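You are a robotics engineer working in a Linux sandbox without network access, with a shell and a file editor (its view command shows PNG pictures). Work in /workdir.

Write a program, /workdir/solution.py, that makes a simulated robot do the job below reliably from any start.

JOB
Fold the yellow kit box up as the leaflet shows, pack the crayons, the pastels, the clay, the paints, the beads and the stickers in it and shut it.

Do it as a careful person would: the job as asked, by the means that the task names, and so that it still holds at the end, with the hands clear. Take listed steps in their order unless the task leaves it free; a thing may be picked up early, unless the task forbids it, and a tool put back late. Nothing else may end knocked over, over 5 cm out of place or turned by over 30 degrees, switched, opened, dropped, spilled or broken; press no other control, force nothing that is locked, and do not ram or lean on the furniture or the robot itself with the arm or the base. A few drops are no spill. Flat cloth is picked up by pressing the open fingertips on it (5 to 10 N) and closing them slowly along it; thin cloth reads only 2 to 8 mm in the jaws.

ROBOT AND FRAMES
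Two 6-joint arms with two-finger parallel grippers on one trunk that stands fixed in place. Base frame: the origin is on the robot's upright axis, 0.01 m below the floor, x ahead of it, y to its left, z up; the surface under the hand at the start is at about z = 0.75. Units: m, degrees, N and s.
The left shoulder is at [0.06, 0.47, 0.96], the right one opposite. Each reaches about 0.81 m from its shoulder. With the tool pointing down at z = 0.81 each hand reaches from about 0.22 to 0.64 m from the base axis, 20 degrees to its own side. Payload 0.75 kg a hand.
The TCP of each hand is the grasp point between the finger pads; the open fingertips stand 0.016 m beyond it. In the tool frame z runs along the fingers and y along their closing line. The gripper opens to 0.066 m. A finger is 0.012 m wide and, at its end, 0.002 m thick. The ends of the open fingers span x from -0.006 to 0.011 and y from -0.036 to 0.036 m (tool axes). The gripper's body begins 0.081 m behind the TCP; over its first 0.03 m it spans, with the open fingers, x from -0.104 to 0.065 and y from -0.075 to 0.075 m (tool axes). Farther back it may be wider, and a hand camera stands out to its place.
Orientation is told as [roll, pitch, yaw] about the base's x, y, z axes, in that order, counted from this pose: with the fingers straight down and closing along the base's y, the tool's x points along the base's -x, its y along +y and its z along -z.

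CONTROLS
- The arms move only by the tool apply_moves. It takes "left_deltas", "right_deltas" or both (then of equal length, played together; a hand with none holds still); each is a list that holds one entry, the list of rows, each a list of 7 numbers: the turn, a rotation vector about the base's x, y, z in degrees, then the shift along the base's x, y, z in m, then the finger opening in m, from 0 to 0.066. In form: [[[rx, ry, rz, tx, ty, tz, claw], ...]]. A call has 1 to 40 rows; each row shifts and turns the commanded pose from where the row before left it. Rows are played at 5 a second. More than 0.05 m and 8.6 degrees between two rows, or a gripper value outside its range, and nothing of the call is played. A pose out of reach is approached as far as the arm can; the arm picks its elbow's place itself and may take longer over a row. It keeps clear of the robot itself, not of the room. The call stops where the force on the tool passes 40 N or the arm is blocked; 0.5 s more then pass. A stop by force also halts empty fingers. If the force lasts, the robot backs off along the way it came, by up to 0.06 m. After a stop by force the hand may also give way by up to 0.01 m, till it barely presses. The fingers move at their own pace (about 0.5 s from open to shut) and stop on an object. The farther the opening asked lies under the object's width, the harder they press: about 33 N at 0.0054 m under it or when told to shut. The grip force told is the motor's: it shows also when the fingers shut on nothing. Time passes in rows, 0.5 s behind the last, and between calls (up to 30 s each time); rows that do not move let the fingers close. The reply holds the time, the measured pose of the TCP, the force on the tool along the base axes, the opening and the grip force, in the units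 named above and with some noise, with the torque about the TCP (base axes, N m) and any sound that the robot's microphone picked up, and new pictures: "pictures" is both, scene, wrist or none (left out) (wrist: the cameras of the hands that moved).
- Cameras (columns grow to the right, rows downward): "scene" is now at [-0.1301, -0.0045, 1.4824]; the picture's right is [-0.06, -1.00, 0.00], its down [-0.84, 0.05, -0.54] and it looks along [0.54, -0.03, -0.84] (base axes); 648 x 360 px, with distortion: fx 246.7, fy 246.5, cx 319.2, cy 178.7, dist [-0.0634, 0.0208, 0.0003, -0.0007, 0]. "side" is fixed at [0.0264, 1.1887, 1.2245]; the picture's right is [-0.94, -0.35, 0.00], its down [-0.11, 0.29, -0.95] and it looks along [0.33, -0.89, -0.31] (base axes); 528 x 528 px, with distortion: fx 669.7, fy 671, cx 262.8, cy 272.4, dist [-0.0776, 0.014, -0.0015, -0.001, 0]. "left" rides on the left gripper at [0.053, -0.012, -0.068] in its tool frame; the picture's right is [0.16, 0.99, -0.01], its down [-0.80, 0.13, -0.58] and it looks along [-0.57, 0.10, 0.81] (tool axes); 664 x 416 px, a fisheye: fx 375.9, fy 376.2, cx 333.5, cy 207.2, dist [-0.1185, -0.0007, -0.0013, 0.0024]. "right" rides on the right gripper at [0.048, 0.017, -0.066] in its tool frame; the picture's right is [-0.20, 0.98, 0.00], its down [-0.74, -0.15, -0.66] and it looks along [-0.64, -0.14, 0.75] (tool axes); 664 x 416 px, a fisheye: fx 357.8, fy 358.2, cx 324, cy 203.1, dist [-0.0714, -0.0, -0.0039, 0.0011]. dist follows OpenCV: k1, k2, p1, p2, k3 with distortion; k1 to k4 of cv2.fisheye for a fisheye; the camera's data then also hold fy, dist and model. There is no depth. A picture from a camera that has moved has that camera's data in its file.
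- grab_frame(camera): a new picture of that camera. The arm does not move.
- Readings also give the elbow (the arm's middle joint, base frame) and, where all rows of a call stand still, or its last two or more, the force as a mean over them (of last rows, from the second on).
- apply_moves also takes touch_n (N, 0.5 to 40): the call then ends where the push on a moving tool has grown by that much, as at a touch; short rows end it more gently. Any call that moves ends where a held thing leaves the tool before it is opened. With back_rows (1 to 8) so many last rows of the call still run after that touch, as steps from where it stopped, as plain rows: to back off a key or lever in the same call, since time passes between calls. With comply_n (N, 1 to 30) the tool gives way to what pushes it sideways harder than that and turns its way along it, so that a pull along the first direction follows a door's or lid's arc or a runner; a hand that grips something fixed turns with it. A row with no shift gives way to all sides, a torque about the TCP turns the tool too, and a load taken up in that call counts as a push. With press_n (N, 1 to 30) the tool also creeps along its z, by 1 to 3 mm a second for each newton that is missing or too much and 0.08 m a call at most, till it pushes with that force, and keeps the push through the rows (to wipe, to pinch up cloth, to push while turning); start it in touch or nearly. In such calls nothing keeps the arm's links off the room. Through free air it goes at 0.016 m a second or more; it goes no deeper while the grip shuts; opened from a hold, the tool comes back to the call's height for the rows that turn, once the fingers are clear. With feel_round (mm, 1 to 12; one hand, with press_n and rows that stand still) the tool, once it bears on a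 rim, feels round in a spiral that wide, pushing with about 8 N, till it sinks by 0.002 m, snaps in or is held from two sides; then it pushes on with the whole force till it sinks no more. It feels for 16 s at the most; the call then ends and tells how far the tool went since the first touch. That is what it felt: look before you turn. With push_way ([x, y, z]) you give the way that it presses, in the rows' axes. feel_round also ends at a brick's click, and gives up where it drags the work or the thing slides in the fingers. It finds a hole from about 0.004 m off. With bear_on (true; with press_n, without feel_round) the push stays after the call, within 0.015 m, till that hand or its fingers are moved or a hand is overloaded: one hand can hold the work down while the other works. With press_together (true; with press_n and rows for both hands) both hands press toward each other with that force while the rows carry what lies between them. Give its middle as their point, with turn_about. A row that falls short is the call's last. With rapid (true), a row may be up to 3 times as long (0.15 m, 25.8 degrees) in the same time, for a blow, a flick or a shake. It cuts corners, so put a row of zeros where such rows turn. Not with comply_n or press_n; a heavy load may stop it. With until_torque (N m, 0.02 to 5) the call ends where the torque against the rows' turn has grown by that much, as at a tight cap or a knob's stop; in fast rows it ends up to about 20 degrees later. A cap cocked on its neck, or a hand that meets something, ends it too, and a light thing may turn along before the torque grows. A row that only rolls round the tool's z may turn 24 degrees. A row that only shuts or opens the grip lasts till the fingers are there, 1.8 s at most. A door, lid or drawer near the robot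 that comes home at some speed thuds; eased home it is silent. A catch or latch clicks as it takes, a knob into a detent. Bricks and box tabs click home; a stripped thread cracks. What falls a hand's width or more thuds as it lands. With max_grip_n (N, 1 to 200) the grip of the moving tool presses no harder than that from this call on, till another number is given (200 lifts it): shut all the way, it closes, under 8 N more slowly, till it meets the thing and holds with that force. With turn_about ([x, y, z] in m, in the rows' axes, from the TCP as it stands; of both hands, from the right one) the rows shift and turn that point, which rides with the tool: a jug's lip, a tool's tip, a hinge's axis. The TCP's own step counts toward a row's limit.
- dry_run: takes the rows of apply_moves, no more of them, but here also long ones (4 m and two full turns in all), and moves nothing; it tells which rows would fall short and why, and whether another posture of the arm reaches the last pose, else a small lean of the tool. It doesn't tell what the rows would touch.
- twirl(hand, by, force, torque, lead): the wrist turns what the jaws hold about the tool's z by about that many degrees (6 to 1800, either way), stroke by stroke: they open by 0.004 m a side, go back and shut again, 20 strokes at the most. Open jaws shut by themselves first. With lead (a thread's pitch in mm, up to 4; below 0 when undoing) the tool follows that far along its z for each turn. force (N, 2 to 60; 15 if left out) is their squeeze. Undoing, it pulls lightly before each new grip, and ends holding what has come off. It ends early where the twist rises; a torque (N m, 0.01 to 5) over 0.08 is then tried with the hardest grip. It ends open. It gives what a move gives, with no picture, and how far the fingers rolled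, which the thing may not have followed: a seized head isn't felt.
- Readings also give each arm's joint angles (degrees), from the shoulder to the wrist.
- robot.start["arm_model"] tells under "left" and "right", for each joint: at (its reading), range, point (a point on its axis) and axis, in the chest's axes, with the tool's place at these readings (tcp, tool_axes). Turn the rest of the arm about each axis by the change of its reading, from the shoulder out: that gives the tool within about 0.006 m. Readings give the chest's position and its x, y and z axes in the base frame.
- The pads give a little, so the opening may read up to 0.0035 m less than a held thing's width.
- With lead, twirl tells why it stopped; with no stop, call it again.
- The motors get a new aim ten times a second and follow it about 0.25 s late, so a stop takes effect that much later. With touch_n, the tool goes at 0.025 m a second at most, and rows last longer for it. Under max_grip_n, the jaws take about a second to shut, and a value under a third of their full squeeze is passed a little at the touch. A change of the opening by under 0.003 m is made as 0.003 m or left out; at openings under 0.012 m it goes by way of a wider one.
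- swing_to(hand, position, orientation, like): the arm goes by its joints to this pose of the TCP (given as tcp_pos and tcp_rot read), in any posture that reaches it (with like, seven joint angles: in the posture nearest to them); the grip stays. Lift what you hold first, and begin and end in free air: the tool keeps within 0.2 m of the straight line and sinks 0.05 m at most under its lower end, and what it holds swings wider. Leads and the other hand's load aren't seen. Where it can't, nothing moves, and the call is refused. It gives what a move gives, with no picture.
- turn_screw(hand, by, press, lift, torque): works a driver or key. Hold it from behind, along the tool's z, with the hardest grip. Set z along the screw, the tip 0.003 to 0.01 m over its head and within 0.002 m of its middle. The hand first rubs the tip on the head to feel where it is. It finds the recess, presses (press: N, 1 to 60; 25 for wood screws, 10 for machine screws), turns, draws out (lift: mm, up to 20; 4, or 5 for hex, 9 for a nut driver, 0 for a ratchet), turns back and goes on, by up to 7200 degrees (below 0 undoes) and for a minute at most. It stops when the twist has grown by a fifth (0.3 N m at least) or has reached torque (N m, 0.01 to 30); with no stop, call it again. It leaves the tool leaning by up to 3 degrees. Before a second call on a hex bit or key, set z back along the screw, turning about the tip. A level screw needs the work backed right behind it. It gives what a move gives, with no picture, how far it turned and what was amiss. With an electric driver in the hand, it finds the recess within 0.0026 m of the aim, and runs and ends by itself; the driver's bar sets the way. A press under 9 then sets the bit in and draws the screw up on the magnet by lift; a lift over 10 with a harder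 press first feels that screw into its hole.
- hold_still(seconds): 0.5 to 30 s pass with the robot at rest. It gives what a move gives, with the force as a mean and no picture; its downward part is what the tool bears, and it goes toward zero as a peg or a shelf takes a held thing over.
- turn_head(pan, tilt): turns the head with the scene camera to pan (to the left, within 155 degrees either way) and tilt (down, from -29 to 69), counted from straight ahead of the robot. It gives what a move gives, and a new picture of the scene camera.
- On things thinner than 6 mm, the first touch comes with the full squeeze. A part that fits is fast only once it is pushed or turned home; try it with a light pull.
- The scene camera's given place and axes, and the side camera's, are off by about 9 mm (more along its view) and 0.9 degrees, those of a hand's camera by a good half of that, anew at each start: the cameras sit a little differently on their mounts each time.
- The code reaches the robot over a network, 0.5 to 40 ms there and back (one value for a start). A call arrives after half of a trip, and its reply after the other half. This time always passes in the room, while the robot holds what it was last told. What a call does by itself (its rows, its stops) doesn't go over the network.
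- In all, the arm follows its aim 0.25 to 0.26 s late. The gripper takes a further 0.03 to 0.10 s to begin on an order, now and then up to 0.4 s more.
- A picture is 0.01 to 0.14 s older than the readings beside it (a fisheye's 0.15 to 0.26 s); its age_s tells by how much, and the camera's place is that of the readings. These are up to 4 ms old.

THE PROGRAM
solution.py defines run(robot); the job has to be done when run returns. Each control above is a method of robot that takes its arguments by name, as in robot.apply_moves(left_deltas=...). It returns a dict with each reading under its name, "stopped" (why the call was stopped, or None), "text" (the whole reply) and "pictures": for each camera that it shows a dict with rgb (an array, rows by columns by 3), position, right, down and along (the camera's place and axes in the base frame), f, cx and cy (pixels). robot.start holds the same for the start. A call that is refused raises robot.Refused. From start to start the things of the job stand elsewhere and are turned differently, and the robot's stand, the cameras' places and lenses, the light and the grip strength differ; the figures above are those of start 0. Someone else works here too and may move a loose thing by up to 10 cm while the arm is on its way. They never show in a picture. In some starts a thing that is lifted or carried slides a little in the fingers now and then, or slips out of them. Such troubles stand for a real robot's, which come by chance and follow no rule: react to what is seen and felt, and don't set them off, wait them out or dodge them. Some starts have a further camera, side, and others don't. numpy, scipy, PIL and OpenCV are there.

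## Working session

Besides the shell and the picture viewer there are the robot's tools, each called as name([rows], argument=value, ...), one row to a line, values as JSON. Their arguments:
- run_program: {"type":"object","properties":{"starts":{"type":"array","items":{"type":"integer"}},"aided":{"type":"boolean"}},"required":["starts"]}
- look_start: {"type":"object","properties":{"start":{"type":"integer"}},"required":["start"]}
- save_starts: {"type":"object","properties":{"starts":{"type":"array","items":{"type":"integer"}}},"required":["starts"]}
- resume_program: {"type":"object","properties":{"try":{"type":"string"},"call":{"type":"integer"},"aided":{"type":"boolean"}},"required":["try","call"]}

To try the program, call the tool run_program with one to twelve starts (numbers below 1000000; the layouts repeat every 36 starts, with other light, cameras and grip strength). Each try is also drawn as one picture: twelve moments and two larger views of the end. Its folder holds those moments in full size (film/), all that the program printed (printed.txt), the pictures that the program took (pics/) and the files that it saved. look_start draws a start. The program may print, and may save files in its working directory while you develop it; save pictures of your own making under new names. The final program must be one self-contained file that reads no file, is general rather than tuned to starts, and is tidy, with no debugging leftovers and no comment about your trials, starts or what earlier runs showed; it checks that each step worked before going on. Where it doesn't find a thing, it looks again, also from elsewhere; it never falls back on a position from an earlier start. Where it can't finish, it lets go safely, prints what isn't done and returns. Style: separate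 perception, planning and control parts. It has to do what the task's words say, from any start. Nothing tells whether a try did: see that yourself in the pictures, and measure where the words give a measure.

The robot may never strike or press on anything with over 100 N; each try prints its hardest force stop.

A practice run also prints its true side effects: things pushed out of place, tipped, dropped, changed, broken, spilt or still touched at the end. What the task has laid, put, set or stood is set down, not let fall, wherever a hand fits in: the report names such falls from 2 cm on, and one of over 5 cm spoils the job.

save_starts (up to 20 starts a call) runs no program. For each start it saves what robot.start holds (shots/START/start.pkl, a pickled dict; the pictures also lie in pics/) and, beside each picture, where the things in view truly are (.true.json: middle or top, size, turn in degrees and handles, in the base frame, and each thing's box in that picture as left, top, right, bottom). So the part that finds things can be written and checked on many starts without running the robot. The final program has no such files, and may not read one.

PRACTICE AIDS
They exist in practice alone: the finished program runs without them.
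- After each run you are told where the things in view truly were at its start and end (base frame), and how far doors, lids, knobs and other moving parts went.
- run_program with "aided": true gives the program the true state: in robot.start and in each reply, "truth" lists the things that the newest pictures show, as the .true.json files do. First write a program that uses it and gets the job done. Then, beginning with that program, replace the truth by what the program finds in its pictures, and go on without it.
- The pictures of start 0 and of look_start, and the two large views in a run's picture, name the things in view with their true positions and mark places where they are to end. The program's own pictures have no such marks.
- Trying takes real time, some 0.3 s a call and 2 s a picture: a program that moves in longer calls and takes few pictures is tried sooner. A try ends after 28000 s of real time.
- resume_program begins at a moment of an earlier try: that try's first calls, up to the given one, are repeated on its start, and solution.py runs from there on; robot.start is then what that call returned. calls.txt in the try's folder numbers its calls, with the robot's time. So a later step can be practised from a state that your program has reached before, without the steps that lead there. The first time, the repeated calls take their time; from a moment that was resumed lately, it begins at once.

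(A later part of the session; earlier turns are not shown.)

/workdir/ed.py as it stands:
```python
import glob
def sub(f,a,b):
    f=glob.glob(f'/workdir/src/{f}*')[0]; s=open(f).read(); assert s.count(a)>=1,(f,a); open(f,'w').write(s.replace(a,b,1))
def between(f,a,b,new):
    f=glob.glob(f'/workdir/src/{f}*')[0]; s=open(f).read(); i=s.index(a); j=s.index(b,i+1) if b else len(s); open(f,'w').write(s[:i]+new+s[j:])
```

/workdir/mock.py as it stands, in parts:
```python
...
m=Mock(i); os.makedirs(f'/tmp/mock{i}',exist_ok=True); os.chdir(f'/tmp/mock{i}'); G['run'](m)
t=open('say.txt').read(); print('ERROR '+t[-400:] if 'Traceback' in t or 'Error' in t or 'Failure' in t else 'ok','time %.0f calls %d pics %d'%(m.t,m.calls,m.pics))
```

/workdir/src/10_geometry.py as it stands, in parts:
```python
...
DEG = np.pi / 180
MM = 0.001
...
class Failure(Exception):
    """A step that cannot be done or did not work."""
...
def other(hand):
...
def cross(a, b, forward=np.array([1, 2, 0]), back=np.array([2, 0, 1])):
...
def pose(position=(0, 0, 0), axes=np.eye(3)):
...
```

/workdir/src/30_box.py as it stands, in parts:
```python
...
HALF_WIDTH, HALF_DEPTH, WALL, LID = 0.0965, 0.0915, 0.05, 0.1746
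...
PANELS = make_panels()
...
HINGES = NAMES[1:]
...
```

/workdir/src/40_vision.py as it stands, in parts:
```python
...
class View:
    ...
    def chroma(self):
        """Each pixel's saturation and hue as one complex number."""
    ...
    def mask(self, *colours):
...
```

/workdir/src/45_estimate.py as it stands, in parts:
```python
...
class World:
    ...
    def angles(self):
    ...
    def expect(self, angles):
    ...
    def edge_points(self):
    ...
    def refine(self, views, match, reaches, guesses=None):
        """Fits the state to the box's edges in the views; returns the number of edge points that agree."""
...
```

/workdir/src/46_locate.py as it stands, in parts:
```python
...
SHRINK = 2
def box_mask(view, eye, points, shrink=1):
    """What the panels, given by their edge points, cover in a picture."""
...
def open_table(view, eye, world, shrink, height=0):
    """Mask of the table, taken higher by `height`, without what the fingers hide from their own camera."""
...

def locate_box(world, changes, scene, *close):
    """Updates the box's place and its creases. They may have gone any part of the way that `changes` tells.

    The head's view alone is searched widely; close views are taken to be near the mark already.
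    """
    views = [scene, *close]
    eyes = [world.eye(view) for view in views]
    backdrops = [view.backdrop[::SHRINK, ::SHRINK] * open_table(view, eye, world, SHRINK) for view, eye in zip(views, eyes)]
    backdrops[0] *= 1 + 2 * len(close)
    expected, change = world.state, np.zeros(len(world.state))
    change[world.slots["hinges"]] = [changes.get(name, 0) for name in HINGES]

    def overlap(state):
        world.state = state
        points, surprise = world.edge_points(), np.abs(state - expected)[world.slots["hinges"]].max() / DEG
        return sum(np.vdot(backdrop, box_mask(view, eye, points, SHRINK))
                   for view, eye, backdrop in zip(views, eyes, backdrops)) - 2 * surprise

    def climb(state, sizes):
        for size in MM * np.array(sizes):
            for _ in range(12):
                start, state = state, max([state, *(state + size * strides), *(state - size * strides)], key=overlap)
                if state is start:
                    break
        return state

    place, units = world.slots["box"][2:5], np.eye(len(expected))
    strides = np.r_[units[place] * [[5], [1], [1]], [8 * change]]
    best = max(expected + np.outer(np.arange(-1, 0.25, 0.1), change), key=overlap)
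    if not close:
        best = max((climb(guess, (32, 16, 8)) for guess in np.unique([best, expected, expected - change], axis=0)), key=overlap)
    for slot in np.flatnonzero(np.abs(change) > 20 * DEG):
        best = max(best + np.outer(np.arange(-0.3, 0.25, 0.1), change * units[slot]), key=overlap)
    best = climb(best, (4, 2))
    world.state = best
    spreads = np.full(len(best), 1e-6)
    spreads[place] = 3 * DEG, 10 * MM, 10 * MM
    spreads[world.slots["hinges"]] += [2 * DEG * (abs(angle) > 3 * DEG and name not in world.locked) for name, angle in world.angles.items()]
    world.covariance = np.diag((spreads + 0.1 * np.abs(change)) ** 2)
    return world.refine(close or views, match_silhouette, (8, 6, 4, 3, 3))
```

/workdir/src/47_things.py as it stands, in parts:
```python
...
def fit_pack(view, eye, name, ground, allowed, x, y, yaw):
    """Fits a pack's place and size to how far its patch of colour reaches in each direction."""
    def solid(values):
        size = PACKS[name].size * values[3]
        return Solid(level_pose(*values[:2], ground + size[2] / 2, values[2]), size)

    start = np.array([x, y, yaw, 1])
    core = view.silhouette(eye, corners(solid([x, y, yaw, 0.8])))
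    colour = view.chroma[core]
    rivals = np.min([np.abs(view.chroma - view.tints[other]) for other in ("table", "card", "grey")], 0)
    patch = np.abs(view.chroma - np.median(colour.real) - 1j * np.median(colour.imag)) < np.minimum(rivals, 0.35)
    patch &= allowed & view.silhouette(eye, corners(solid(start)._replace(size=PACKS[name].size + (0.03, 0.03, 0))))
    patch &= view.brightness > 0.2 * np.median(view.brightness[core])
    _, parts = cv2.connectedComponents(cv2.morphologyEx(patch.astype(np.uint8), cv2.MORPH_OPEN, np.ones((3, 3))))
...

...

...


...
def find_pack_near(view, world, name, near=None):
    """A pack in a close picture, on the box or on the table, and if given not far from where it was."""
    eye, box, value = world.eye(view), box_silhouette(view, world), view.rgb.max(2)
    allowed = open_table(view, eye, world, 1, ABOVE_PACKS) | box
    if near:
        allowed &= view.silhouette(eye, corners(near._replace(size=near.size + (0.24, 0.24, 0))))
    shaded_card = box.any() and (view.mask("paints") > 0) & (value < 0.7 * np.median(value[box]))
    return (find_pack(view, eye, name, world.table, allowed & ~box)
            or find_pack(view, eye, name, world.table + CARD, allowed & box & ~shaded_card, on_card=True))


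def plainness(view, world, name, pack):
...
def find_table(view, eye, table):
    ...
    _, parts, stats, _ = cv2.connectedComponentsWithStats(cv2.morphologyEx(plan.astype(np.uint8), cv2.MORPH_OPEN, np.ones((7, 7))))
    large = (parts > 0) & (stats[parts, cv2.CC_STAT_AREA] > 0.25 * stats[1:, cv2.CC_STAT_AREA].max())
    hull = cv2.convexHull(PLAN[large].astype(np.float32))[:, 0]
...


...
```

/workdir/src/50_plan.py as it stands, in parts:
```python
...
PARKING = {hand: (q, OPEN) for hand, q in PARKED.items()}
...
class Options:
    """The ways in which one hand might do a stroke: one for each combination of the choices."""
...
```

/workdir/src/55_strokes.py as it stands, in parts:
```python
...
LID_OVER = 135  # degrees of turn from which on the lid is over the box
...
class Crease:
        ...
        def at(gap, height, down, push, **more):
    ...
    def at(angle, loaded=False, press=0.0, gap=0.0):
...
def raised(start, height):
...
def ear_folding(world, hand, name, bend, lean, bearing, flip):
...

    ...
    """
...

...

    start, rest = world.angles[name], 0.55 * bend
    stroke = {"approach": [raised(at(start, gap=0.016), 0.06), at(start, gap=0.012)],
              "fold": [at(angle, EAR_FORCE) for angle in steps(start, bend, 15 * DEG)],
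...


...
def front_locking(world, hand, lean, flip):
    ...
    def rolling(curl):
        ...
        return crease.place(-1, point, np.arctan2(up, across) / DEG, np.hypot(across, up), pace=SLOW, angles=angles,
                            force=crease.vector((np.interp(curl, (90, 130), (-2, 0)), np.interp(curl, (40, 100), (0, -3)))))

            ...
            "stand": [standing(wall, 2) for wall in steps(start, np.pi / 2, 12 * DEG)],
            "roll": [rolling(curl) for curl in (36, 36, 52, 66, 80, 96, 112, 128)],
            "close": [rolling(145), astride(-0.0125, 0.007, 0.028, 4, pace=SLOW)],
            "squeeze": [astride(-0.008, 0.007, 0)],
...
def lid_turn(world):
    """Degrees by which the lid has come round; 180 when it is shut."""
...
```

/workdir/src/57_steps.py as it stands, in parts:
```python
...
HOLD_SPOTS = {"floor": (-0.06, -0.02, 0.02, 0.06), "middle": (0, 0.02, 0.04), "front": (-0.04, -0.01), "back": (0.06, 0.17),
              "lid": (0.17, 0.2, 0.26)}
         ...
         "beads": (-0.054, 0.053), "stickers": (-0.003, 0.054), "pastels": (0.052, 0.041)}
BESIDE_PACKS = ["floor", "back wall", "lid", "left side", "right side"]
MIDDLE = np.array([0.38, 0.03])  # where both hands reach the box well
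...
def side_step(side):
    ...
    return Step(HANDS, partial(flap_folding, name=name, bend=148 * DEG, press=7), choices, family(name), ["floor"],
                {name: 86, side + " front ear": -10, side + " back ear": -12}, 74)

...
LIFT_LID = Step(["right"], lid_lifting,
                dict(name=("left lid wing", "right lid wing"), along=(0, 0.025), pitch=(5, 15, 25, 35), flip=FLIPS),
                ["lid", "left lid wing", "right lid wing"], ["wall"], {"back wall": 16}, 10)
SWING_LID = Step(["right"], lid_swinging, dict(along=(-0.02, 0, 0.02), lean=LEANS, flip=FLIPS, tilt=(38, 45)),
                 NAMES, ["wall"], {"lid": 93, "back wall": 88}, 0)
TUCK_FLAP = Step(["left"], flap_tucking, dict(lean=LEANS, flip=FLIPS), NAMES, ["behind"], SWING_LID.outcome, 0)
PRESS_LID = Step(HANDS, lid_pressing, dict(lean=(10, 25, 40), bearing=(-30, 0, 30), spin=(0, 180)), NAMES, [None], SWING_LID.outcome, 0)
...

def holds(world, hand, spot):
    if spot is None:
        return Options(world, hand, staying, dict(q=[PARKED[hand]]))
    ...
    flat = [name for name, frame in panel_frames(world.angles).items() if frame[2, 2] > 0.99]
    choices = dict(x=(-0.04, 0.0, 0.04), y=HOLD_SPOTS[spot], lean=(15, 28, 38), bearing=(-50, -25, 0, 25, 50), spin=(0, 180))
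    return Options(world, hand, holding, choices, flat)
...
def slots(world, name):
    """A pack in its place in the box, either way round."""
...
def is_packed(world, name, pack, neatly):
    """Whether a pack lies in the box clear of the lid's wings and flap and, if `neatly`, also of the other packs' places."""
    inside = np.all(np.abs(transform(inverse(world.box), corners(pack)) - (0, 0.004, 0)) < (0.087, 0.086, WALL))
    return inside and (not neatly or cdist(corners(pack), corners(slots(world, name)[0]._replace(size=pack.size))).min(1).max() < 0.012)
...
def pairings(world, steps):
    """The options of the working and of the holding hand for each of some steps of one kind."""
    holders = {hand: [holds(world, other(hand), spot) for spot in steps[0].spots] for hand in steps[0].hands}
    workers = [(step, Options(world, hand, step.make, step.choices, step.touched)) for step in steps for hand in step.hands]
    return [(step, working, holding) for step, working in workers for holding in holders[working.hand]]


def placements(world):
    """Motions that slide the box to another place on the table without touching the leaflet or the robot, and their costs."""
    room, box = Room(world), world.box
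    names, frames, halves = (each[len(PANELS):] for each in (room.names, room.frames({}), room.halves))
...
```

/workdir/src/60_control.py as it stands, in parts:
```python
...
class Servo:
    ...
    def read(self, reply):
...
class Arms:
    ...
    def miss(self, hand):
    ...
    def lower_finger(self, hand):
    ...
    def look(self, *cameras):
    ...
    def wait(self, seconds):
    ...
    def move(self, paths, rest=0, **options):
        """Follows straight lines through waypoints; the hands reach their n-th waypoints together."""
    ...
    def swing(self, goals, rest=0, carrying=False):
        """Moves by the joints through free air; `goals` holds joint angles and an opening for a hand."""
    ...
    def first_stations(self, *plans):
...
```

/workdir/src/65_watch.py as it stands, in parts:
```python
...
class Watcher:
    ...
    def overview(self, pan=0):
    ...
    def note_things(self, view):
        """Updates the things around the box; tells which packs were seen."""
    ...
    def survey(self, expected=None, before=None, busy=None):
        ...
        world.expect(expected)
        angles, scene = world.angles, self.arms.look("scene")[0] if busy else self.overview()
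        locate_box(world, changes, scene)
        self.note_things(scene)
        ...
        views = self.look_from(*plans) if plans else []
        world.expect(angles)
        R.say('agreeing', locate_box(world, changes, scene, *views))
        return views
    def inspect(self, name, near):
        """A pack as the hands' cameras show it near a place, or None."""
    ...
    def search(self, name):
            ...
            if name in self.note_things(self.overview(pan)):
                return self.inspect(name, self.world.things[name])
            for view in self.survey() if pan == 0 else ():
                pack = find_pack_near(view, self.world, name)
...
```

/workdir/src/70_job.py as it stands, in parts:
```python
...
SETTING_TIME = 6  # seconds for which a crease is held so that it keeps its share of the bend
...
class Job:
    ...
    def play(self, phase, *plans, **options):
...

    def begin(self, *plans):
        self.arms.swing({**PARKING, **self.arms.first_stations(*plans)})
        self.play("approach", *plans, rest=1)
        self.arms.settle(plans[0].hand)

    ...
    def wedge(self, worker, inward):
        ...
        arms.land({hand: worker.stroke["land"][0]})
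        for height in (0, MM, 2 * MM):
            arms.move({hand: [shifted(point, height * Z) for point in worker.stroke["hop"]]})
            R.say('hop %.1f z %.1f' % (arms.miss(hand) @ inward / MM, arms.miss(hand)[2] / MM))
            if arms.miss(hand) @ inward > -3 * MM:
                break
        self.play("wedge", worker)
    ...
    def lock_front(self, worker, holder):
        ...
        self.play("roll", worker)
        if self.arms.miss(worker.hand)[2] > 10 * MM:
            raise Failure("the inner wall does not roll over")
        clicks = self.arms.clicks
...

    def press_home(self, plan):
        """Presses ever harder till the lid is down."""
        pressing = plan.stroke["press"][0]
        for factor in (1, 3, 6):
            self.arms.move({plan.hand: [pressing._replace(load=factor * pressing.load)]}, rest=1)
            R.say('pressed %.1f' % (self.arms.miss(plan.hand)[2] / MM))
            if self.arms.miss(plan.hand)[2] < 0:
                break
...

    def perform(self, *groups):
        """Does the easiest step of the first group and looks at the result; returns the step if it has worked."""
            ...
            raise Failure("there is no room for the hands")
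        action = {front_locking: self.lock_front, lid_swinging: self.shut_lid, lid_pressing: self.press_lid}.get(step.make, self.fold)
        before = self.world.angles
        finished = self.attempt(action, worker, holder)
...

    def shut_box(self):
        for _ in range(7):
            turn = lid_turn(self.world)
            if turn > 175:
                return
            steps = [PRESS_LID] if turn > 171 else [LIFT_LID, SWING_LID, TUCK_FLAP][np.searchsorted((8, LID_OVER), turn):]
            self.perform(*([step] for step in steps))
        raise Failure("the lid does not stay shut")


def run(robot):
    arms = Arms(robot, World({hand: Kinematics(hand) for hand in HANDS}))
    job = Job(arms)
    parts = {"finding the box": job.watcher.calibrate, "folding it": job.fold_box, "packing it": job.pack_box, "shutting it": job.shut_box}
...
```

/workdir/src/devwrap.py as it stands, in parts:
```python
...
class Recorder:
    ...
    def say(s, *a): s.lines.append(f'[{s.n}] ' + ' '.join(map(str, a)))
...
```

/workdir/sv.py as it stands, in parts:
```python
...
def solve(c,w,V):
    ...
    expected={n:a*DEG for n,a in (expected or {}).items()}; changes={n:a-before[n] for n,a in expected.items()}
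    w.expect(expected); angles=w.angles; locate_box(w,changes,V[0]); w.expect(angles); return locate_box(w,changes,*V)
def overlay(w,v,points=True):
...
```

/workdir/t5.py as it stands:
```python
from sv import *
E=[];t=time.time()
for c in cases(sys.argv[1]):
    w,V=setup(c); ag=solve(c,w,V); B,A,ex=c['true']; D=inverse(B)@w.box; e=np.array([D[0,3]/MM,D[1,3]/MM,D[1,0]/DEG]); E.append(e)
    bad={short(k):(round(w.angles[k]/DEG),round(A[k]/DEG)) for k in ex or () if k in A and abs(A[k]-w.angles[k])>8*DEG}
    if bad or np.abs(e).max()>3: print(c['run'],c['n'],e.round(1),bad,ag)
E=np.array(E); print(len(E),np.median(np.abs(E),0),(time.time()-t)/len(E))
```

```bash
cd /workdir && cat src/45_estimate.py | sed -n 60,214p
```

```text
    def base(self, hand):
        shoulder = pose(self.kinematics[hand].shoulder)
        return shoulder @ small_pose(self.part(hand + " base")) @ inverse(shoulder)

    def tip(self, hand, q):
        """True pose of the fingertips at the given joint readings."""
        return self.base(hand) @ self.kinematics[hand].forward(q + self.part(hand + " joints")) @ TIP

    def joints_for(self, hand, tip, near=None):
        """The joint readings at which the fingertips truly have this pose."""
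        return self.kinematics[hand].solve(inverse(self.base(hand)) @ tip @ inverse(TIP), near) - self.part(hand + " joints")

    def eye(self, view):
        if view.camera not in HANDS:
            return view.given_pose @ small_pose(self.part("scene camera"))
        return (self.tip(view.camera, view.joints[view.camera]) @ small_pose(self.part(view.camera + " camera"))
                @ inverse(TIP) @ self.mounts[view.camera])

    def panel_poses(self):
        return self.box @ np.array(list(panel_frames(self.angles).values()))

    def edge_points(self):
        frames = self.panel_poses()[EDGE_OWNERS]
        return np.einsum("nij,nj->ni", frames[:, :3, :3], EDGE_POINTS) + frames[:, :3, 3]

    def move_box(self, motion):
        box = motion @ self.box
        self.state[self.slots["box"][2:5]] = np.arctan2(box[1, 0], box[0, 0]), box[0, 3], box[1, 3]

    def twists(self, measure, slots):
        """How the poses that `measure` returns move with each state variable, as 4x4 rates."""
        back = np.linalg.inv(measure())
        rates = []
        for slot in slots:
            self.state[slot] += 1e-6
            rates.append((measure() @ back - np.eye(4)) / 1e-6)
            self.state[slot] -= 1e-6
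        return np.array(rates)

    def camera_slots(self, view):
        kinds = ("joints", "base", "camera") if view.camera in HANDS else ("camera",)
        return np.concatenate([self.slots[f"{view.camera} {kind}"] for kind in kinds])

    def refine(self, views, match, reaches, guesses=None):
        """Fits the state to the box's edges in the views; returns the number of edge points that agree."""
        size = len(self.state)
        start, slack = self.state.copy(), np.zeros((len(views), 6))
        prior = np.diag(np.r_[np.zeros(size), np.tile(self.VIEW_SPREAD, len(views)) ** -2.0])
        prior[:size, :size] = np.linalg.inv(self.covariance)
        box_slots = np.r_[self.slots["box"], self.slots["hinges"]]
        for round_number, reach in enumerate(reaches):
            information = prior.copy()
            pull = prior @ np.r_[start - self.state, -slack.ravel()]
            poses, box_rates, agreeing = self.panel_poses(), self.twists(self.panel_poses, box_slots), []
            for number, view in enumerate(views):
                eye = self.eye(view) @ small_pose(slack[number])
                guessed = guesses is not None and round_number < len(reaches) // 2
                points, owners, seen, normals = match(view, self.box @ guesses[number] if guessed else eye, poses, reach)
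                pixels = view.project(eye, points)
                errors = np.sum((seen - pixels) * normals, 1)
                gradient = np.stack([np.sum((view.project(eye, points + 1e-5 * axis) - pixels) * normals, 1)
                                     for axis in (X, Y, Z)], 1) / 1e-5
                full = np.c_[points, np.ones(len(points))]
                slopes = np.zeros((len(points), len(pull)))
                slopes[:, box_slots] = np.einsum("ni,knij,nj->nk", gradient, box_rates[:, owners, :3], full)
                slots = self.camera_slots(view)
                eye_rates = self.twists(lambda: self.eye(view), slots)
                slopes[:, slots] = -np.einsum("ni,kij,nj->nk", gradient, eye_rates[:, :3], full)
                slopes[:, size + 6 * number:size + 6 * number + 6] = -np.c_[
                    cross(points - eye[:3, 3], gradient) @ eye[:3, :3], gradient @ eye[:3, :3]]
                scale = 50 if guessed else reach / 3
                weighted = slopes.T / (1 + (errors / scale) ** 2)
                information += weighted @ slopes
                pull += weighted @ errors
                agreeing.append(int(np.sum(np.abs(errors) < 1.2)))
            step = np.linalg.solve(information, pull)
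            self.state += step[:size]
            slack += step[size:].reshape(-1, 6)
        self.covariance = np.linalg.inv(information)[:size, :size]
        return agreeing


def match_outline(view, eye, poses, reach):
    """Finds the cut edges where the card shows against the table."""
    frames = poses[EDGE_OWNERS]
    points = np.einsum("nij,nj->ni", frames[:, :3, :3], EDGE_POINTS) + frames[:, :3, 3]
    outwards = np.einsum("nij,nj->ni", frames[:, :3, :3], EDGE_OUTWARDS)
    faces, sight = frames[:, :3, 2], eye[:3, 3] - points
    towards = np.sign(np.sum(faces * sight, 1)) * np.where(np.sum(outwards * sight, 1) > 0, -0.2, 0.5)
    points = points + faces * CARD * towards[:, None]
    pixels, normals = view.edge_pixels(eye, points, cross(faces, outwards), outwards)
    profiles = Profiles(pixels, normals, reach)
    card, table = profiles.flanks(view.yellowness)
    inside, outside = profiles.flanks(view.brightness)
    allowed = ((card > 0.14) & (table < 0.06) & (inside > 45) & (outside > 40)
               & (outside > 0.45 * inside) & (inside > 0.55 * outside))
    found, offsets = profiles.peak(-profiles.slope(view.warmth), allowed)
    found &= BLANK_RIM
    return points[found], EDGE_OWNERS[found], (pixels + normals * offsets[:, None])[found], normals[found]


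def card_evidence(view, blur):
    """+1 where the picture shows card, -1 where it shows something else that is lit, else 0."""
    evidence = np.where(view.brightness > 45, np.where(view.yellowness > 0.14, 1, -1), 0)
    return cv2.GaussianBlur(evidence.astype(np.float32), (0, 0), blur)


def outline_probes():
    """Points just inside and just outside the flat blank, and the evidence expected at them."""
    points, outwards = EDGE_POINTS[BLANK_RIM][::4], EDGE_OUTWARDS[BLANK_RIM][::4]
    return np.r_[points - 0.01 * outwards, points + 0.01 * outwards], np.repeat([1.0, -1.0], len(points))


def plan_pixels(view, eye, height):
    """Where the cells of a level plan of the table show in a picture."""
    return view.project(eye, np.dstack([PLAN, np.full(PLAN.shape[:2], height)]))


def search_plan(plan, probes, expected, yaws):
    """Where a pattern of probes best finds what it expects: (score, x, y, yaw)."""
    best = (-np.inf,)
    for yaw in DEG * np.array(yaws):
        kernel = np.zeros((201, 201), np.float32)
        cells = np.round((probes @ rotation(Z * yaw).T)[:, :2] / CELL).astype(int) + 100
        np.add.at(kernel, tuple(cells.T), expected / len(expected))
        scores = cv2.filter2D(plan, -1, kernel, borderType=cv2.BORDER_CONSTANT)
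        best = max(best, (scores.max(), *PLAN[np.unravel_index(np.argmax(scores), scores.shape)], yaw))
    return best


def search_blank(view, eye):
    """Rough place of the flat blank on the table: (score, x, y, yaw)."""
    plan = sample(card_evidence(view, 1), plan_pixels(view, eye, TABLE_GUESS))
    return search_plan(plan, *outline_probes(), range(0, 360, 2))


def align_to_blank(view, eye):
    """A camera's pose in the frame of the flat blank, from a guess that may be degrees off."""
    probes, expected = outline_probes()
    turns = DEG * np.mgrid[-12:13, -12:13, -8:9:2].reshape(3, -1).T
    pixels = view.pixels(transform(inverse(eye), probes) @ Rotation.from_rotvec(turns).as_matrix())
    eye = eye @ pose(axes=rotation(turns[np.argmax(sample(card_evidence(view, 3), pixels) @ expected)]))
    flat = np.tile(np.eye(4), (len(PANELS), 1, 1))
    damping = np.diag(np.repeat([1 * DEG, 5 * MM], 3) ** -2.0)
    for reach in (16, 16, 12, 12, 8, 8, 5, 3):
        points, _, seen, normals = match_outline(view, eye, flat, reach)
        pixels = view.project(eye, points)
        errors = np.sum((seen - pixels) * normals, 1)
        slopes = np.stack([np.sum((view.project(eye @ small_pose(step), points) - pixels) * normals, 1)
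                           for step in 1e-6 * np.eye(6)], 1) / 1e-6
        weighted = slopes.T / (1 + (2 * errors / reach) ** 2)
        eye = eye @ small_pose(np.linalg.solve(weighted @ slopes + damping, weighted @ errors))
    return eye
```

```bash
cd /workdir && python3 calls.py 069_start66 194 200 left; python3 calls.py 069_start50 211 213 left;  python3 calls.py 069_start50 227 232 left; python3 calls.py 069_start11 1 1 left; sh q.sh 069_start11 | grep -A3 front_loc
```

```text
194 l t 443.1 f+ [   0.3 -144.8   25.3] f- [   0.5 -102.3   75.4] miss [ 0.4  0.2 -0.1] w 65.7 g 0
195 l t 444.0 f+ [   0.3 -144.8   25.3] f- [   0.5 -102.3   75.4] miss [ 0.4  0.2 -0.1] w 65.7 g 0
196 l t 444.9 f+ [   0.3 -144.8   25.3] f- [   0.5 -102.3   75.4] miss [ 0.4  0.2 -0.1] w 65.7 g 0
197 l t 445.8 f+ [   0.3 -144.8   25.3] f- [   0.4 -102.3   75.4] miss [ 0.4  0.2 -0.1] w 65.7 g 0
198 l t 447.7 f+ [ -0.8 -92.6  43.9] f- [ -1.1 -66.2 104.3] miss [-0.9  0.7 -0.4] w 65.9 g 1
199 l t 455.1 f+ [ -1.3 -91.3  49.4] f- [ -1.2 -50.6  50.4] miss [-1.2  4.2 16.2] w 40.7 g 13
200 l t 457.6 f+ [  -0.  -100.3  116.2] f- [  0.5 -43.7 117.5] miss [ 1.5 -1.1 -3. ] w 56.6 g 0
211 l t 481.9 f+ [  -0.3 -145.    23.3] f- [   0.  -102.8   73.4] miss [-0.2  0.9  0.4] w 65.5 g 0
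212 l t 483.8 f+ [  1.  -93.   43.5] f- [  1.4 -67.  104. ] miss [ 1.2  0.1 -0.5] w 65.8 g 1
213 l t 491.1 f+ [  1.6 -92.   44. ] f- [  1.9 -51.4  44.6] miss [ 1.7  3.4 11.4] w 40.6 g 14
227 l t 525.9 f+ [   0.3 -137.    33.1] f- [  0.5 -94.4  83.7] miss [ 0.4  0.5 -0.6] w 66.1 g 0
228 l t 526.8 f+ [   0.3 -137.    33.1] f- [  0.5 -94.4  83.7] miss [ 0.4  0.5 -0.6] w 66.1 g 0
229 l t 527.7 f+ [   0.3 -137.    33.1] f- [  0.5 -94.6  83.8] miss [ 0.4  0.4 -0.6] w 66.1 g 0
230 l t 529.5 f+ [  2.9 -93.1  43.3] f- [  3.2 -66.7 103.9] miss [ 3.   0.2 -0.6] w 66.1 g 0
231 l t 536.9 f+ [  2.4 -92.7  34.9] f- [  2.8 -56.5  35.1] miss [2.6 0.5 2.1] w 36.2 g 1
232 l t 538.8 f+ [  1.7 -92.8  17.5] f- [  1.8 -65.   17.6] miss [1.8 0.1 8.2] w 27.8 g 2 stopped in row 5 (left hand): the held thing left the tool; the commanded pose is now the measured one
232 plan front_loc l 0.09 [-10,1] r 0.17 [0.0,0.06,15,-25,180]
241 ! stopped in row 3 (left hand): the held thing left the tool; the comman
245 ! heard: click,click
255 seen err 1.6 1.5 0.3 fw=88/90 wt=56/81 iw=118/98 rs=91/90 rfe=89/90 ls=86/89 lfe=82/90
```

```bash
cd /workdir && python3 sv.py 069_start66:206
```

```text
069_start66:206 {'fw': (73, 50.0), 'wt': (54, 64.0), 'iw': (104, 14.0), 'ls': (88, nan), 'rs': (86, 86.0), 'lfe': (85, 84.0), 'rfe': (87, 84.0)}
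```

View /workdir/v/m.png

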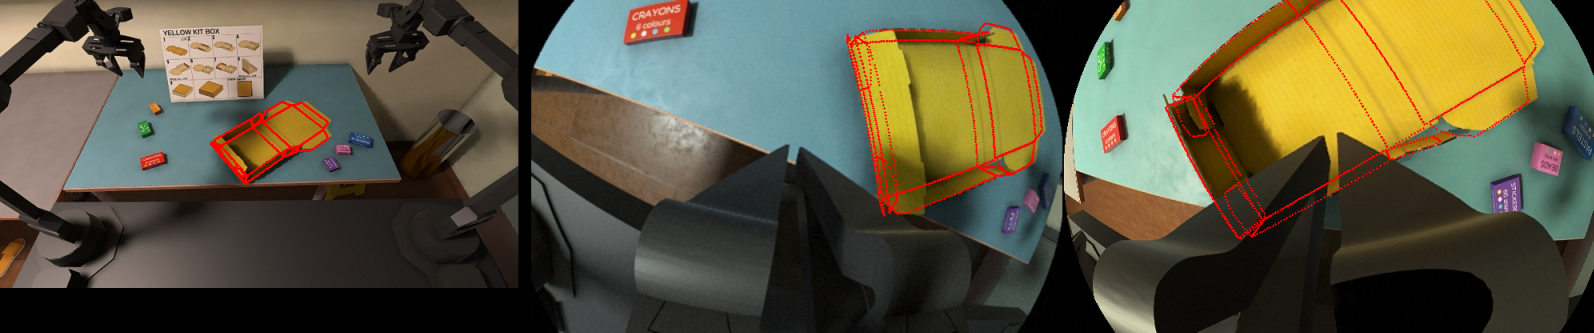

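```bash
cd /workdir && (python3 t5.py '069*' > /tmp/t5_before.txt 2>&1 &) ; sleep 3; python3 - <<'P'
from ed import *
between('46','def locate_box(',None,'''def locate_box(world, changes, scene, *close):
    """Updates the box's place and its creases. They may have gone any part of the way that `changes` tells."""
    views = [scene, *close]
    eyes = [world.eye(view) for view in views]
    backdrops = [view.backdrop[::SHRINK, ::SHRINK] * open_table(view, eye, world, SHRINK) for view, eye in zip(views, eyes)]
    backdrops[0] *= 1 + 2 * len(close)
    expected, change = world.state, np.zeros(len(world.state))
    change[world.slots["hinges"]] = [changes.get(name, 0) for name in HINGES]

    def overlap(state):
        world.state = state
        points, surprise = world.edge_points(), np.linalg.norm((state - expected)[world.slots["hinges"]]) / DEG
        return sum(np.vdot(backdrop, box_mask(view, eye, points, SHRINK))
                   for view, eye, backdrop in zip(views, eyes, backdrops)) - 1.5 * surprise

    def climb(state, sizes):
        for size in MM * np.array(sizes):
            for _ in range(12):
                start, state = state, max([state, *(state + size * strides), *(state - size * strides)], key=overlap)
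                if state is start:
                    break
        return state

    place, units = world.slots["box"][2:5], np.eye(len(expected))
    strides = np.r_[units[place] * [[5], [1], [1]], [8 * change]]
    best = max(expected + np.outer(np.arange(-1, 0.25, 0.1), change), key=overlap)
    best = max((climb(guess, (32, 16, 8, 4)) for guess in np.unique([best, expected, expected - change], axis=0)), key=overlap)
    for slot in np.flatnonzero(np.abs(change) > 5 * DEG):
        best = max(best + np.outer(np.arange(-24, 19, 6) * DEG, units[slot]), key=overlap)
    best = climb(best, (4, 2))
    world.state = best
    spreads = np.full(len(best), 1e-6)
    spreads[place] = 3 * DEG, 10 * MM, 10 * MM
    spreads[world.slots["hinges"]] += [2 * DEG * (abs(angle) > 3 * DEG and name not in world.locked) for name, angle in world.angles.items()]
    world.covariance = np.diag((spreads + 0.1 * np.abs(change)) ** 2)
    return world.refine(close or views, match_silhouette, (8, 6, 4, 3, 3))


''')
sub('65','''        angles, scene = world.angles, self.arms.look("scene")[0] if busy else self.overview()
''','''        state, scene = world.state.copy(), self.arms.look("scene")[0] if busy else self.overview()
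''')
sub('65','''        world.expect(angles)
''','''        world.state = state
''')
s=open('sv.py').read()
s=s.replace("angles=w.angles; locate_box(w,changes,V[0]); w.expect(angles);","st=w.state.copy(); locate_box(w,changes,V[0]); w.state=st;")
open('sv.py','w').write(s)
P
timeout 560 python3 t5.py '069*' > /tmp/t5_after.txt; cut -c1-150 /tmp/t5_before.txt | sed 's/069_start//; s/ \[[0-9, ]*\]$//'; echo; cut -c1-150 /tmp/t5_after.txt | sed 's/069_start//; s/ \[[0-9, ]*\]$//'
```

```text
11 255 [1.5 1.3 0.2] {'wt': (56, 81), 'iw': (119, 98)}
2 196 [ 1.2  0.6 -0.1] {'wt': (24, 56), 'iw': (49, 22)}
2 222 [0.9 0.8 0.1] {'wt': (67, 82)}
2 677 [ 3.6 -1.5 -0.3] {}
2 697 [ 2.  -1.2 -0.1] {'l': (77, 94)}
22 122 [ 1.9  0.2 -0.5] {'rbe': (-12, -31)}
22 220 [ 1.5  0.8 -0.3] {'wt': (72, 83)}
32 207 [ 1.8  1.2 -0.4] {'wt': (55, 84), 'iw': (112, 95)}
32 243 [ 0.8  1.2 -0.5] {'lbe': (96, 86)}
41 71 [ 0.5 -0.6  0.5] {'rs': (76, 88)}
41 196 [-0.2  1.5  0.1] {'wt': (74, 82)}
50 220 [ 1.8  0.9 -0.2] {'wt': (44, 56), 'iw': (17, 5)}
50 246 [ 2.1  2.4 -0.1] {'wt': (48, 80)}
50 662 [ 3.3  0.1 -0.3] {}
56 207 [0.7 2.4 0. ] {'wt': (71, 81)}
56 270 [-0.9  1.   0.5] {'rbe': (98, 88)}
56 814 [ 1.1 -0.4  0.4] {'l': (85, 94)}
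66 206 [ -0.3 -19.2   0.4] {'fw': (73, 50), 'wt': (54, 64), 'iw': (104, 14)}
66 221 [ -1.  -20.    0.3] {'fw': (82, 50), 'wt': (52, 64), 'iw': (102, 16)}
66 236 [ -0.6 -20.8   0.2] {'fw': (84, 50), 'wt': (73, 64), 'iw': (100, 18)}
66 254 [  1.4 -11.3   0.3] {'fw': (73, 50), 'wt': (79, 64), 'iw': (100, 16)}
167 [0.8539 0.6227 0.1988] 0.45712664741242004

11 255 [1.6 1.3 0.3] {'wt': (58, 81), 'iw': (125, 98)}
2 196 [ 1.4  0.4 -0.1] {'wt': (22, 56), 'iw': (51, 22)}
2 222 [0.8 1.  0.1] {'wt': (69, 82)}
2 677 [ 3.7  1.5 -0.3] {}
22 220 [ 1.5  0.8 -0.3] {'wt': (71, 83)}
32 207 [ 1.6  1.9 -0.4] {'wt': (59, 84), 'iw': (120, 95)}
32 243 [ 0.8  1.2 -0.5] {'lbe': (96, 86)}
41 196 [-0.2  1.7  0.1] {'wt': (73, 82), 'rfe': (81, 90)}
50 220 [ 1.7  0.7 -0.2] {'wt': (44, 56), 'iw': (17, 5)}
50 246 [ 2.1  2.6 -0.1] {'wt': (58, 80), 'iw': (122, 99)}
50 662 [ 4.9  2.8 -0.4] {}
56 207 [0.7 2.5 0. ] {'wt': (71, 81)}
56 270 [-0.9  1.   0.5] {'rbe': (98, 88)}
56 793 [ 1.2 -3.3 -0.1] {'l': (76, 68)}
66 206 [0.5 0.5 0.2] {'wt': (49, 64), 'iw': (37, 14)}
66 221 [ -1.2 -19.4   0.2] {'fw': (80, 50), 'wt': (77, 64), 'iw': (103, 16), 'lfe': (92, 84)}
66 236 [ -1.  -19.9   0.2] {'fw': (79, 50), 'wt': (51, 64), 'iw': (103, 18)}
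66 254 [ 0.2 -4.3  0.3] {'iw': (101, 16)}
167 [0.8666 0.594  0.2015] 0.5988989147597444
```

```bash
cd /workdir && python3 - <<'P'
from ed import *
# stand-alone re-tuck
sub('70','''        action = {front_locking: self.lock_front, lid_swinging: self.shut_lid, lid_pressing: self.press_lid}.get(step.make, self.fold)
''','''        action = {front_locking: self.lock_front, lid_swinging: self.shut_lid, flap_tucking: self.tuck_flap,
                  lid_pressing: self.press_lid}.get(step.make, self.fold)
''')
# slots
between('57','SLOTS = ','BESIDE_PACKS','''SLOTS = {"crayons": (-0.047, -0.025), "clay": (0.009, -0.03), "paints": (0.056, -0.037),
         "beads": (-0.054, 0.055), "stickers": (-0.003, 0.053), "pastels": (0.052, 0.042)}
''')
sub('57','- (0, 0.004, 0)) < (0.087, 0.086, WALL))','- (0, 0.007, 0)) < (0.082, 0.084, WALL))')
# pressing
sub('70','''    def begin(self, *plans):
        self.arms.swing({**PARKING, **self.arms.first_stations(*plans)})
        self.play("approach", *plans, rest=1)
''','''    def bear_down(self, phase, plan, factors, slack):
        """Plays a phase with ever more downward force till the hand is down; tells whether it came close to that."""
        for factor in factors:
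            self.arms.move({plan.hand: [point._replace(load=point.load * [1, 1, factor, 1, 1, 1]) for point in plan.stroke[phase]]}, rest=1)
            R.say('pressed %.1f' % (self.arms.miss(plan.hand)[2] / MM))
            if self.arms.miss(plan.hand)[2] < slack:
                break
        return self.arms.miss(plan.hand)[2] < slack + 5 * MM

    def begin(self, *plans):
        self.arms.swing({**PARKING, **self.arms.first_stations(*plans)})
        self.play("approach", *plans, rest=1)
        R.say('hop! %.1f' % (max(self.arms.miss(plan.hand)[2] for plan in plans) / MM))
        if any(self.arms.miss(plan.hand)[2] > 10 * MM for plan in plans):
            raise Failure("a hand has come down on something")
''')
between('70','    def press_home(','    def perform(','''    def press_home(self, plan):
        if not self.bear_down("press", plan, (1, 3, 6), 0):
            raise Failure("the lid does not go down")
        self.arms.wait(SETTING_TIME)
        self.play("leave", plan)

''')
sub('70','''        if self.arms.miss(worker.hand)[2] > 10 * MM:
            raise Failure("the inner wall''','''        if not self.bear_down("bend", worker, (1, 1.8, 2.6), 5 * MM):
            raise Failure("the inner wall''')
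sub('55','np.interp(curl, (40, 100), (0, -3)))))','np.interp(curl, (40, 80, 100, 128, 145), (0, -2, -8, -6, -3)))))')
sub('55','''            "roll": [rolling(curl) for curl in (36, 36, 52, 66, 80, 96, 112, 128)],
''','''            "roll": [rolling(curl) for curl in (36, 36, 52, 66, 80)],
            "bend": [rolling(curl) for curl in (96, 104, 112, 128)],
''')
between('70','    def shut_box(','\n\ndef run(','''    def shut_box(self):
        for _ in range(7):
            turn = lid_turn(self.world)
            steps = [PRESS_LID] if turn > 171 else [LIFT_LID, SWING_LID, TUCK_FLAP][np.searchsorted((8, LID_OVER), turn):]
            if self.perform(*([step] for step in steps)) and lid_turn(self.world) > 175:
                return
        raise Failure("the lid does not stay shut")
''')
# ears
sub('55','[raised(at(start, gap=0.016), 0.06), at(start, gap=0.012)]','[raised(at(start, gap=0.022), 0.06), at(start, gap=0.02)]')
sub('57','side + " front ear": -10, side + " back ear": -12}','side + " front ear": -11, side + " back ear": -15}')
# hop
sub('70','''        for height in (0, MM, 2 * MM):
''','''        table = arms.lower_finger(hand)[2]
        for height in MM * np.array([0, 1.5, 3.5, 6]):
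''')
sub('70','''            if arms.miss(hand) @ inward > -3 * MM:
''','''            if arms.miss(hand) @ inward > -3 * MM or arms.lower_finger(hand)[2] > table + 0.6 * MM:
''')
# holder's side
sub('57','def holds(world, hand, spot):\n','def holds(world, hand, spot, name):\n    """The ways to hold the box at a spot while the named panel is folded."""\n')
sub('57','''    choices = dict(x=(-0.04, 0.0, 0.04), y=HOLD_SPOTS[spot], lean''','''    across = [x for x in (-0.04, 0.0, 0.04) if x * cross(Z, PANELS[name].axis)[0] <= 0]
    choices = dict(x=across, y=HOLD_SPOTS[spot], lean''')
between('57','    holders = {hand','\n\ndef placements','''    workers = [(step, Options(world, hand, step.make, step.choices, step.touched)) for step in steps for hand in step.hands]
    return [(step, working, holds(world, other(working.hand), spot, next(iter(step.outcome), None)))
            for step, working in workers for spot in step.spots]
''')
# packs
sub('47','''    colour = view.chroma[core]
''','''    if not core.any() or view.mask("table")[core].mean() > 0.6:
        return None
    colour = view.chroma[core]
''')
sub('47','''    """A pack in a close picture, on the box or on the table, and if given not far from where it was."""
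''','''    """A pack in a close picture, on the box or on the table, and if given not far from where it was.

    What lies just there on the table is taken for it even if glare has bleached it.
    """
''')
sub('47','''allowed & box & ~shaded_card, on_card=True))
''','''allowed & box & ~shaded_card, on_card=True)
            or near and fit_pack(view, eye, name, world.table, allowed & ~box, *near.pose[:2, 3], np.arctan2(*near.pose[1::-1, 0])))
''')
sub('65','''                return self.inspect(name, self.world.things[name])
''','''                return self.inspect(name, self.world.things[name]) or self.note_things(self.overview(pan)).get(name)
''')
sub('47','''    large = (parts > 0)''','''    if not parts.any():
        raise Failure("the table is not to be seen")
    large = (parts > 0)''')
P
grep -n "class Failure" -A6 src/*.py | head -12; timeout 500 python3 pk.py '069*' | tr ';' '\n' | grep -v "^ \?[a-z]* [01]\.[0-9]*$" | cut -c1-110 | head -30
```

```text
src/10_geometry.py:25:class Failure(Exception):
src/10_geometry.py-26-    """A step that cannot be done or did not work."""
src/10_geometry.py-27-
src/10_geometry.py-28-
src/10_geometry.py-29-class Slip(Failure):
src/10_geometry.py-30-    """What the jaws held has given way or slipped out."""
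src/10_geometry.py-31-
 069_start11 624 pastels [ 4.5646 -2.1037 -0.1689  0.4337]
 069_start11 669 beads [ 4.0511  0.117  -1.163  -0.3996]
 069_start22 538 paints [ 1.7535 -4.0469  1.7252 -3.0389]
 069_start22 563 pastels [-5.4167 -0.9527 -0.5869  1.507 ]
 069_start22 589 beads [-6.2087  0.9609 -2.3458  0.6374]
 069_start22 614 stickers [-5.5146  0.0902 -0.3505  0.7016]
 069_start32 489 beads [ 0.5347 -4.      1.4498  0.9113]
 069_start56 481 crayons [-4.1471 -1.2771  0.457  -1.0997]
 069_start56 659 paints None
 069_start56 680 paints None
 069_start56 726 paints None
 069_start56 742 paints None
 
```

```bash
cd /workdir && cat mockall.sh && timeout 570 sh mockall.sh 22 32 4 11 20 27 2>&1 | tail -12 | cut -c1-200
```

```text
# mockall.sh starts...
for i in "$@"; do echo $i; done | xargs -P2 -I{} sh -c 'echo {} $(python3 mock.py {} 2>&1 | tail -2 | tr "\n" " " | cut -c1-200) drags $(grep -c "plan dragging" /tmp/mock{}/say.txt) moves $(grep -c "plan handling" /tmp/mock{}/say.txt) fails $(grep -c FAILED /tmp/mock{}/say.txt)'
32 ok time 1662 calls 661 pics 116 drags 4 moves 6 fails 0
22 ok time 1800 calls 727 pics 126 drags 8 moves 6 fails 0
11 ok time 1590 calls 667 pics 117 drags 5 moves 6 fails 0
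4 ok time 1648 calls 686 pics 119 drags 6 moves 6 fails 0
20 ok time 1601 calls 660 pics 115 drags 4 moves 6 fails 0
27 ok time 1613 calls 644 pics 112 drags 4 moves 6 fails 0
```

```bash
cd /workdir && sed -i "s/^SPY = .*/SPY = ()/" src/e7.py && python3 build.py e7.py && cat st.py && cat > sm.py <<'P'
# sm.py pattern : one summary per try
import sys,glob,re
for d in sorted(glob.glob(f'/workdir/runs/{sys.argv[1]}')):
    L=open(d+'/say.txt').read().split('\n'); marks=[l.split()[3] for l in L if '== mark' in l]
    ev=[re.sub(r' +',' ',l)[:110] for l in L if 'FAILED' in l or 'Traceback' in l or ' ! ' in l and 'click' not in l and 'left the tool' not in l]
    plans=[l.split()[2][:6] for l in L if '] plan ' in l]
    n={k:plans.count(k) for k in dict.fromkeys(plans)}; normal=dict(flap_f=5,ear_fo=4,front_=2,handli=6,lid_li=1,lid_sw=1)
    print(d.split('/')[-1],marks[-1] if marks else None,' '.join(f'{k}={v}' for k,v in n.items() if normal.get(k)!=v))
    for e in ev: print('    ',e)
P
```

```text
# st.py run : force stops with nearest solids
from dbg import *
np.set_printoptions(precision=0)
for d in sorted(glob.glob(f'runs/{sys.argv[1]}')):
  P=pickle.load(open(d+'/log.pkl','rb')); w=load(d+'/log.pkl','cal')
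  for e in P['log']:
    if 'force' in str(e.get('stopped')) or str(e['n']) in sys.argv[2:]:
        h='left' if 'left hand' in str(e['stopped']) else 'right'; w.state=e['state']; w.things={k:Solid(*v) for k,v in e['things'].items()}; r=Room(w); q=KIN[h].read_joints(e)
        sp=r.spheres(h,w.tip(h,q)[None],q[None],[e[h+'_width']]); g=solid_gaps(sp,r.frames({}),r.halves)[0,len(PANELS):]; i=np.unravel_index(np.argmin(g),g.shape)
        o=other(h); qo=KIN[o].read_joints(e); so=r.spheres(o,w.tip(o,qo)[None],qo[None],[e[o+'_width']])
        print(d[5:],e['n'],h,len(e['kw'].get(h+'_deltas',[[]])[0]),'q',q/DEG,'tip',w.tip(h,q)[:3,3]/MM,'box',transform(inverse(w.box),w.tip(h,q)[:3,3])/MM,'F',np.array(e[h+'_wrist_force']),r.names[len(PANELS)+i[0]],i[1],'%.0f'%(g[i]/MM),'other %.0f'%(sphere_gap(sp[0],so[0])/MM),str(e['stopped'])[75:200])
```

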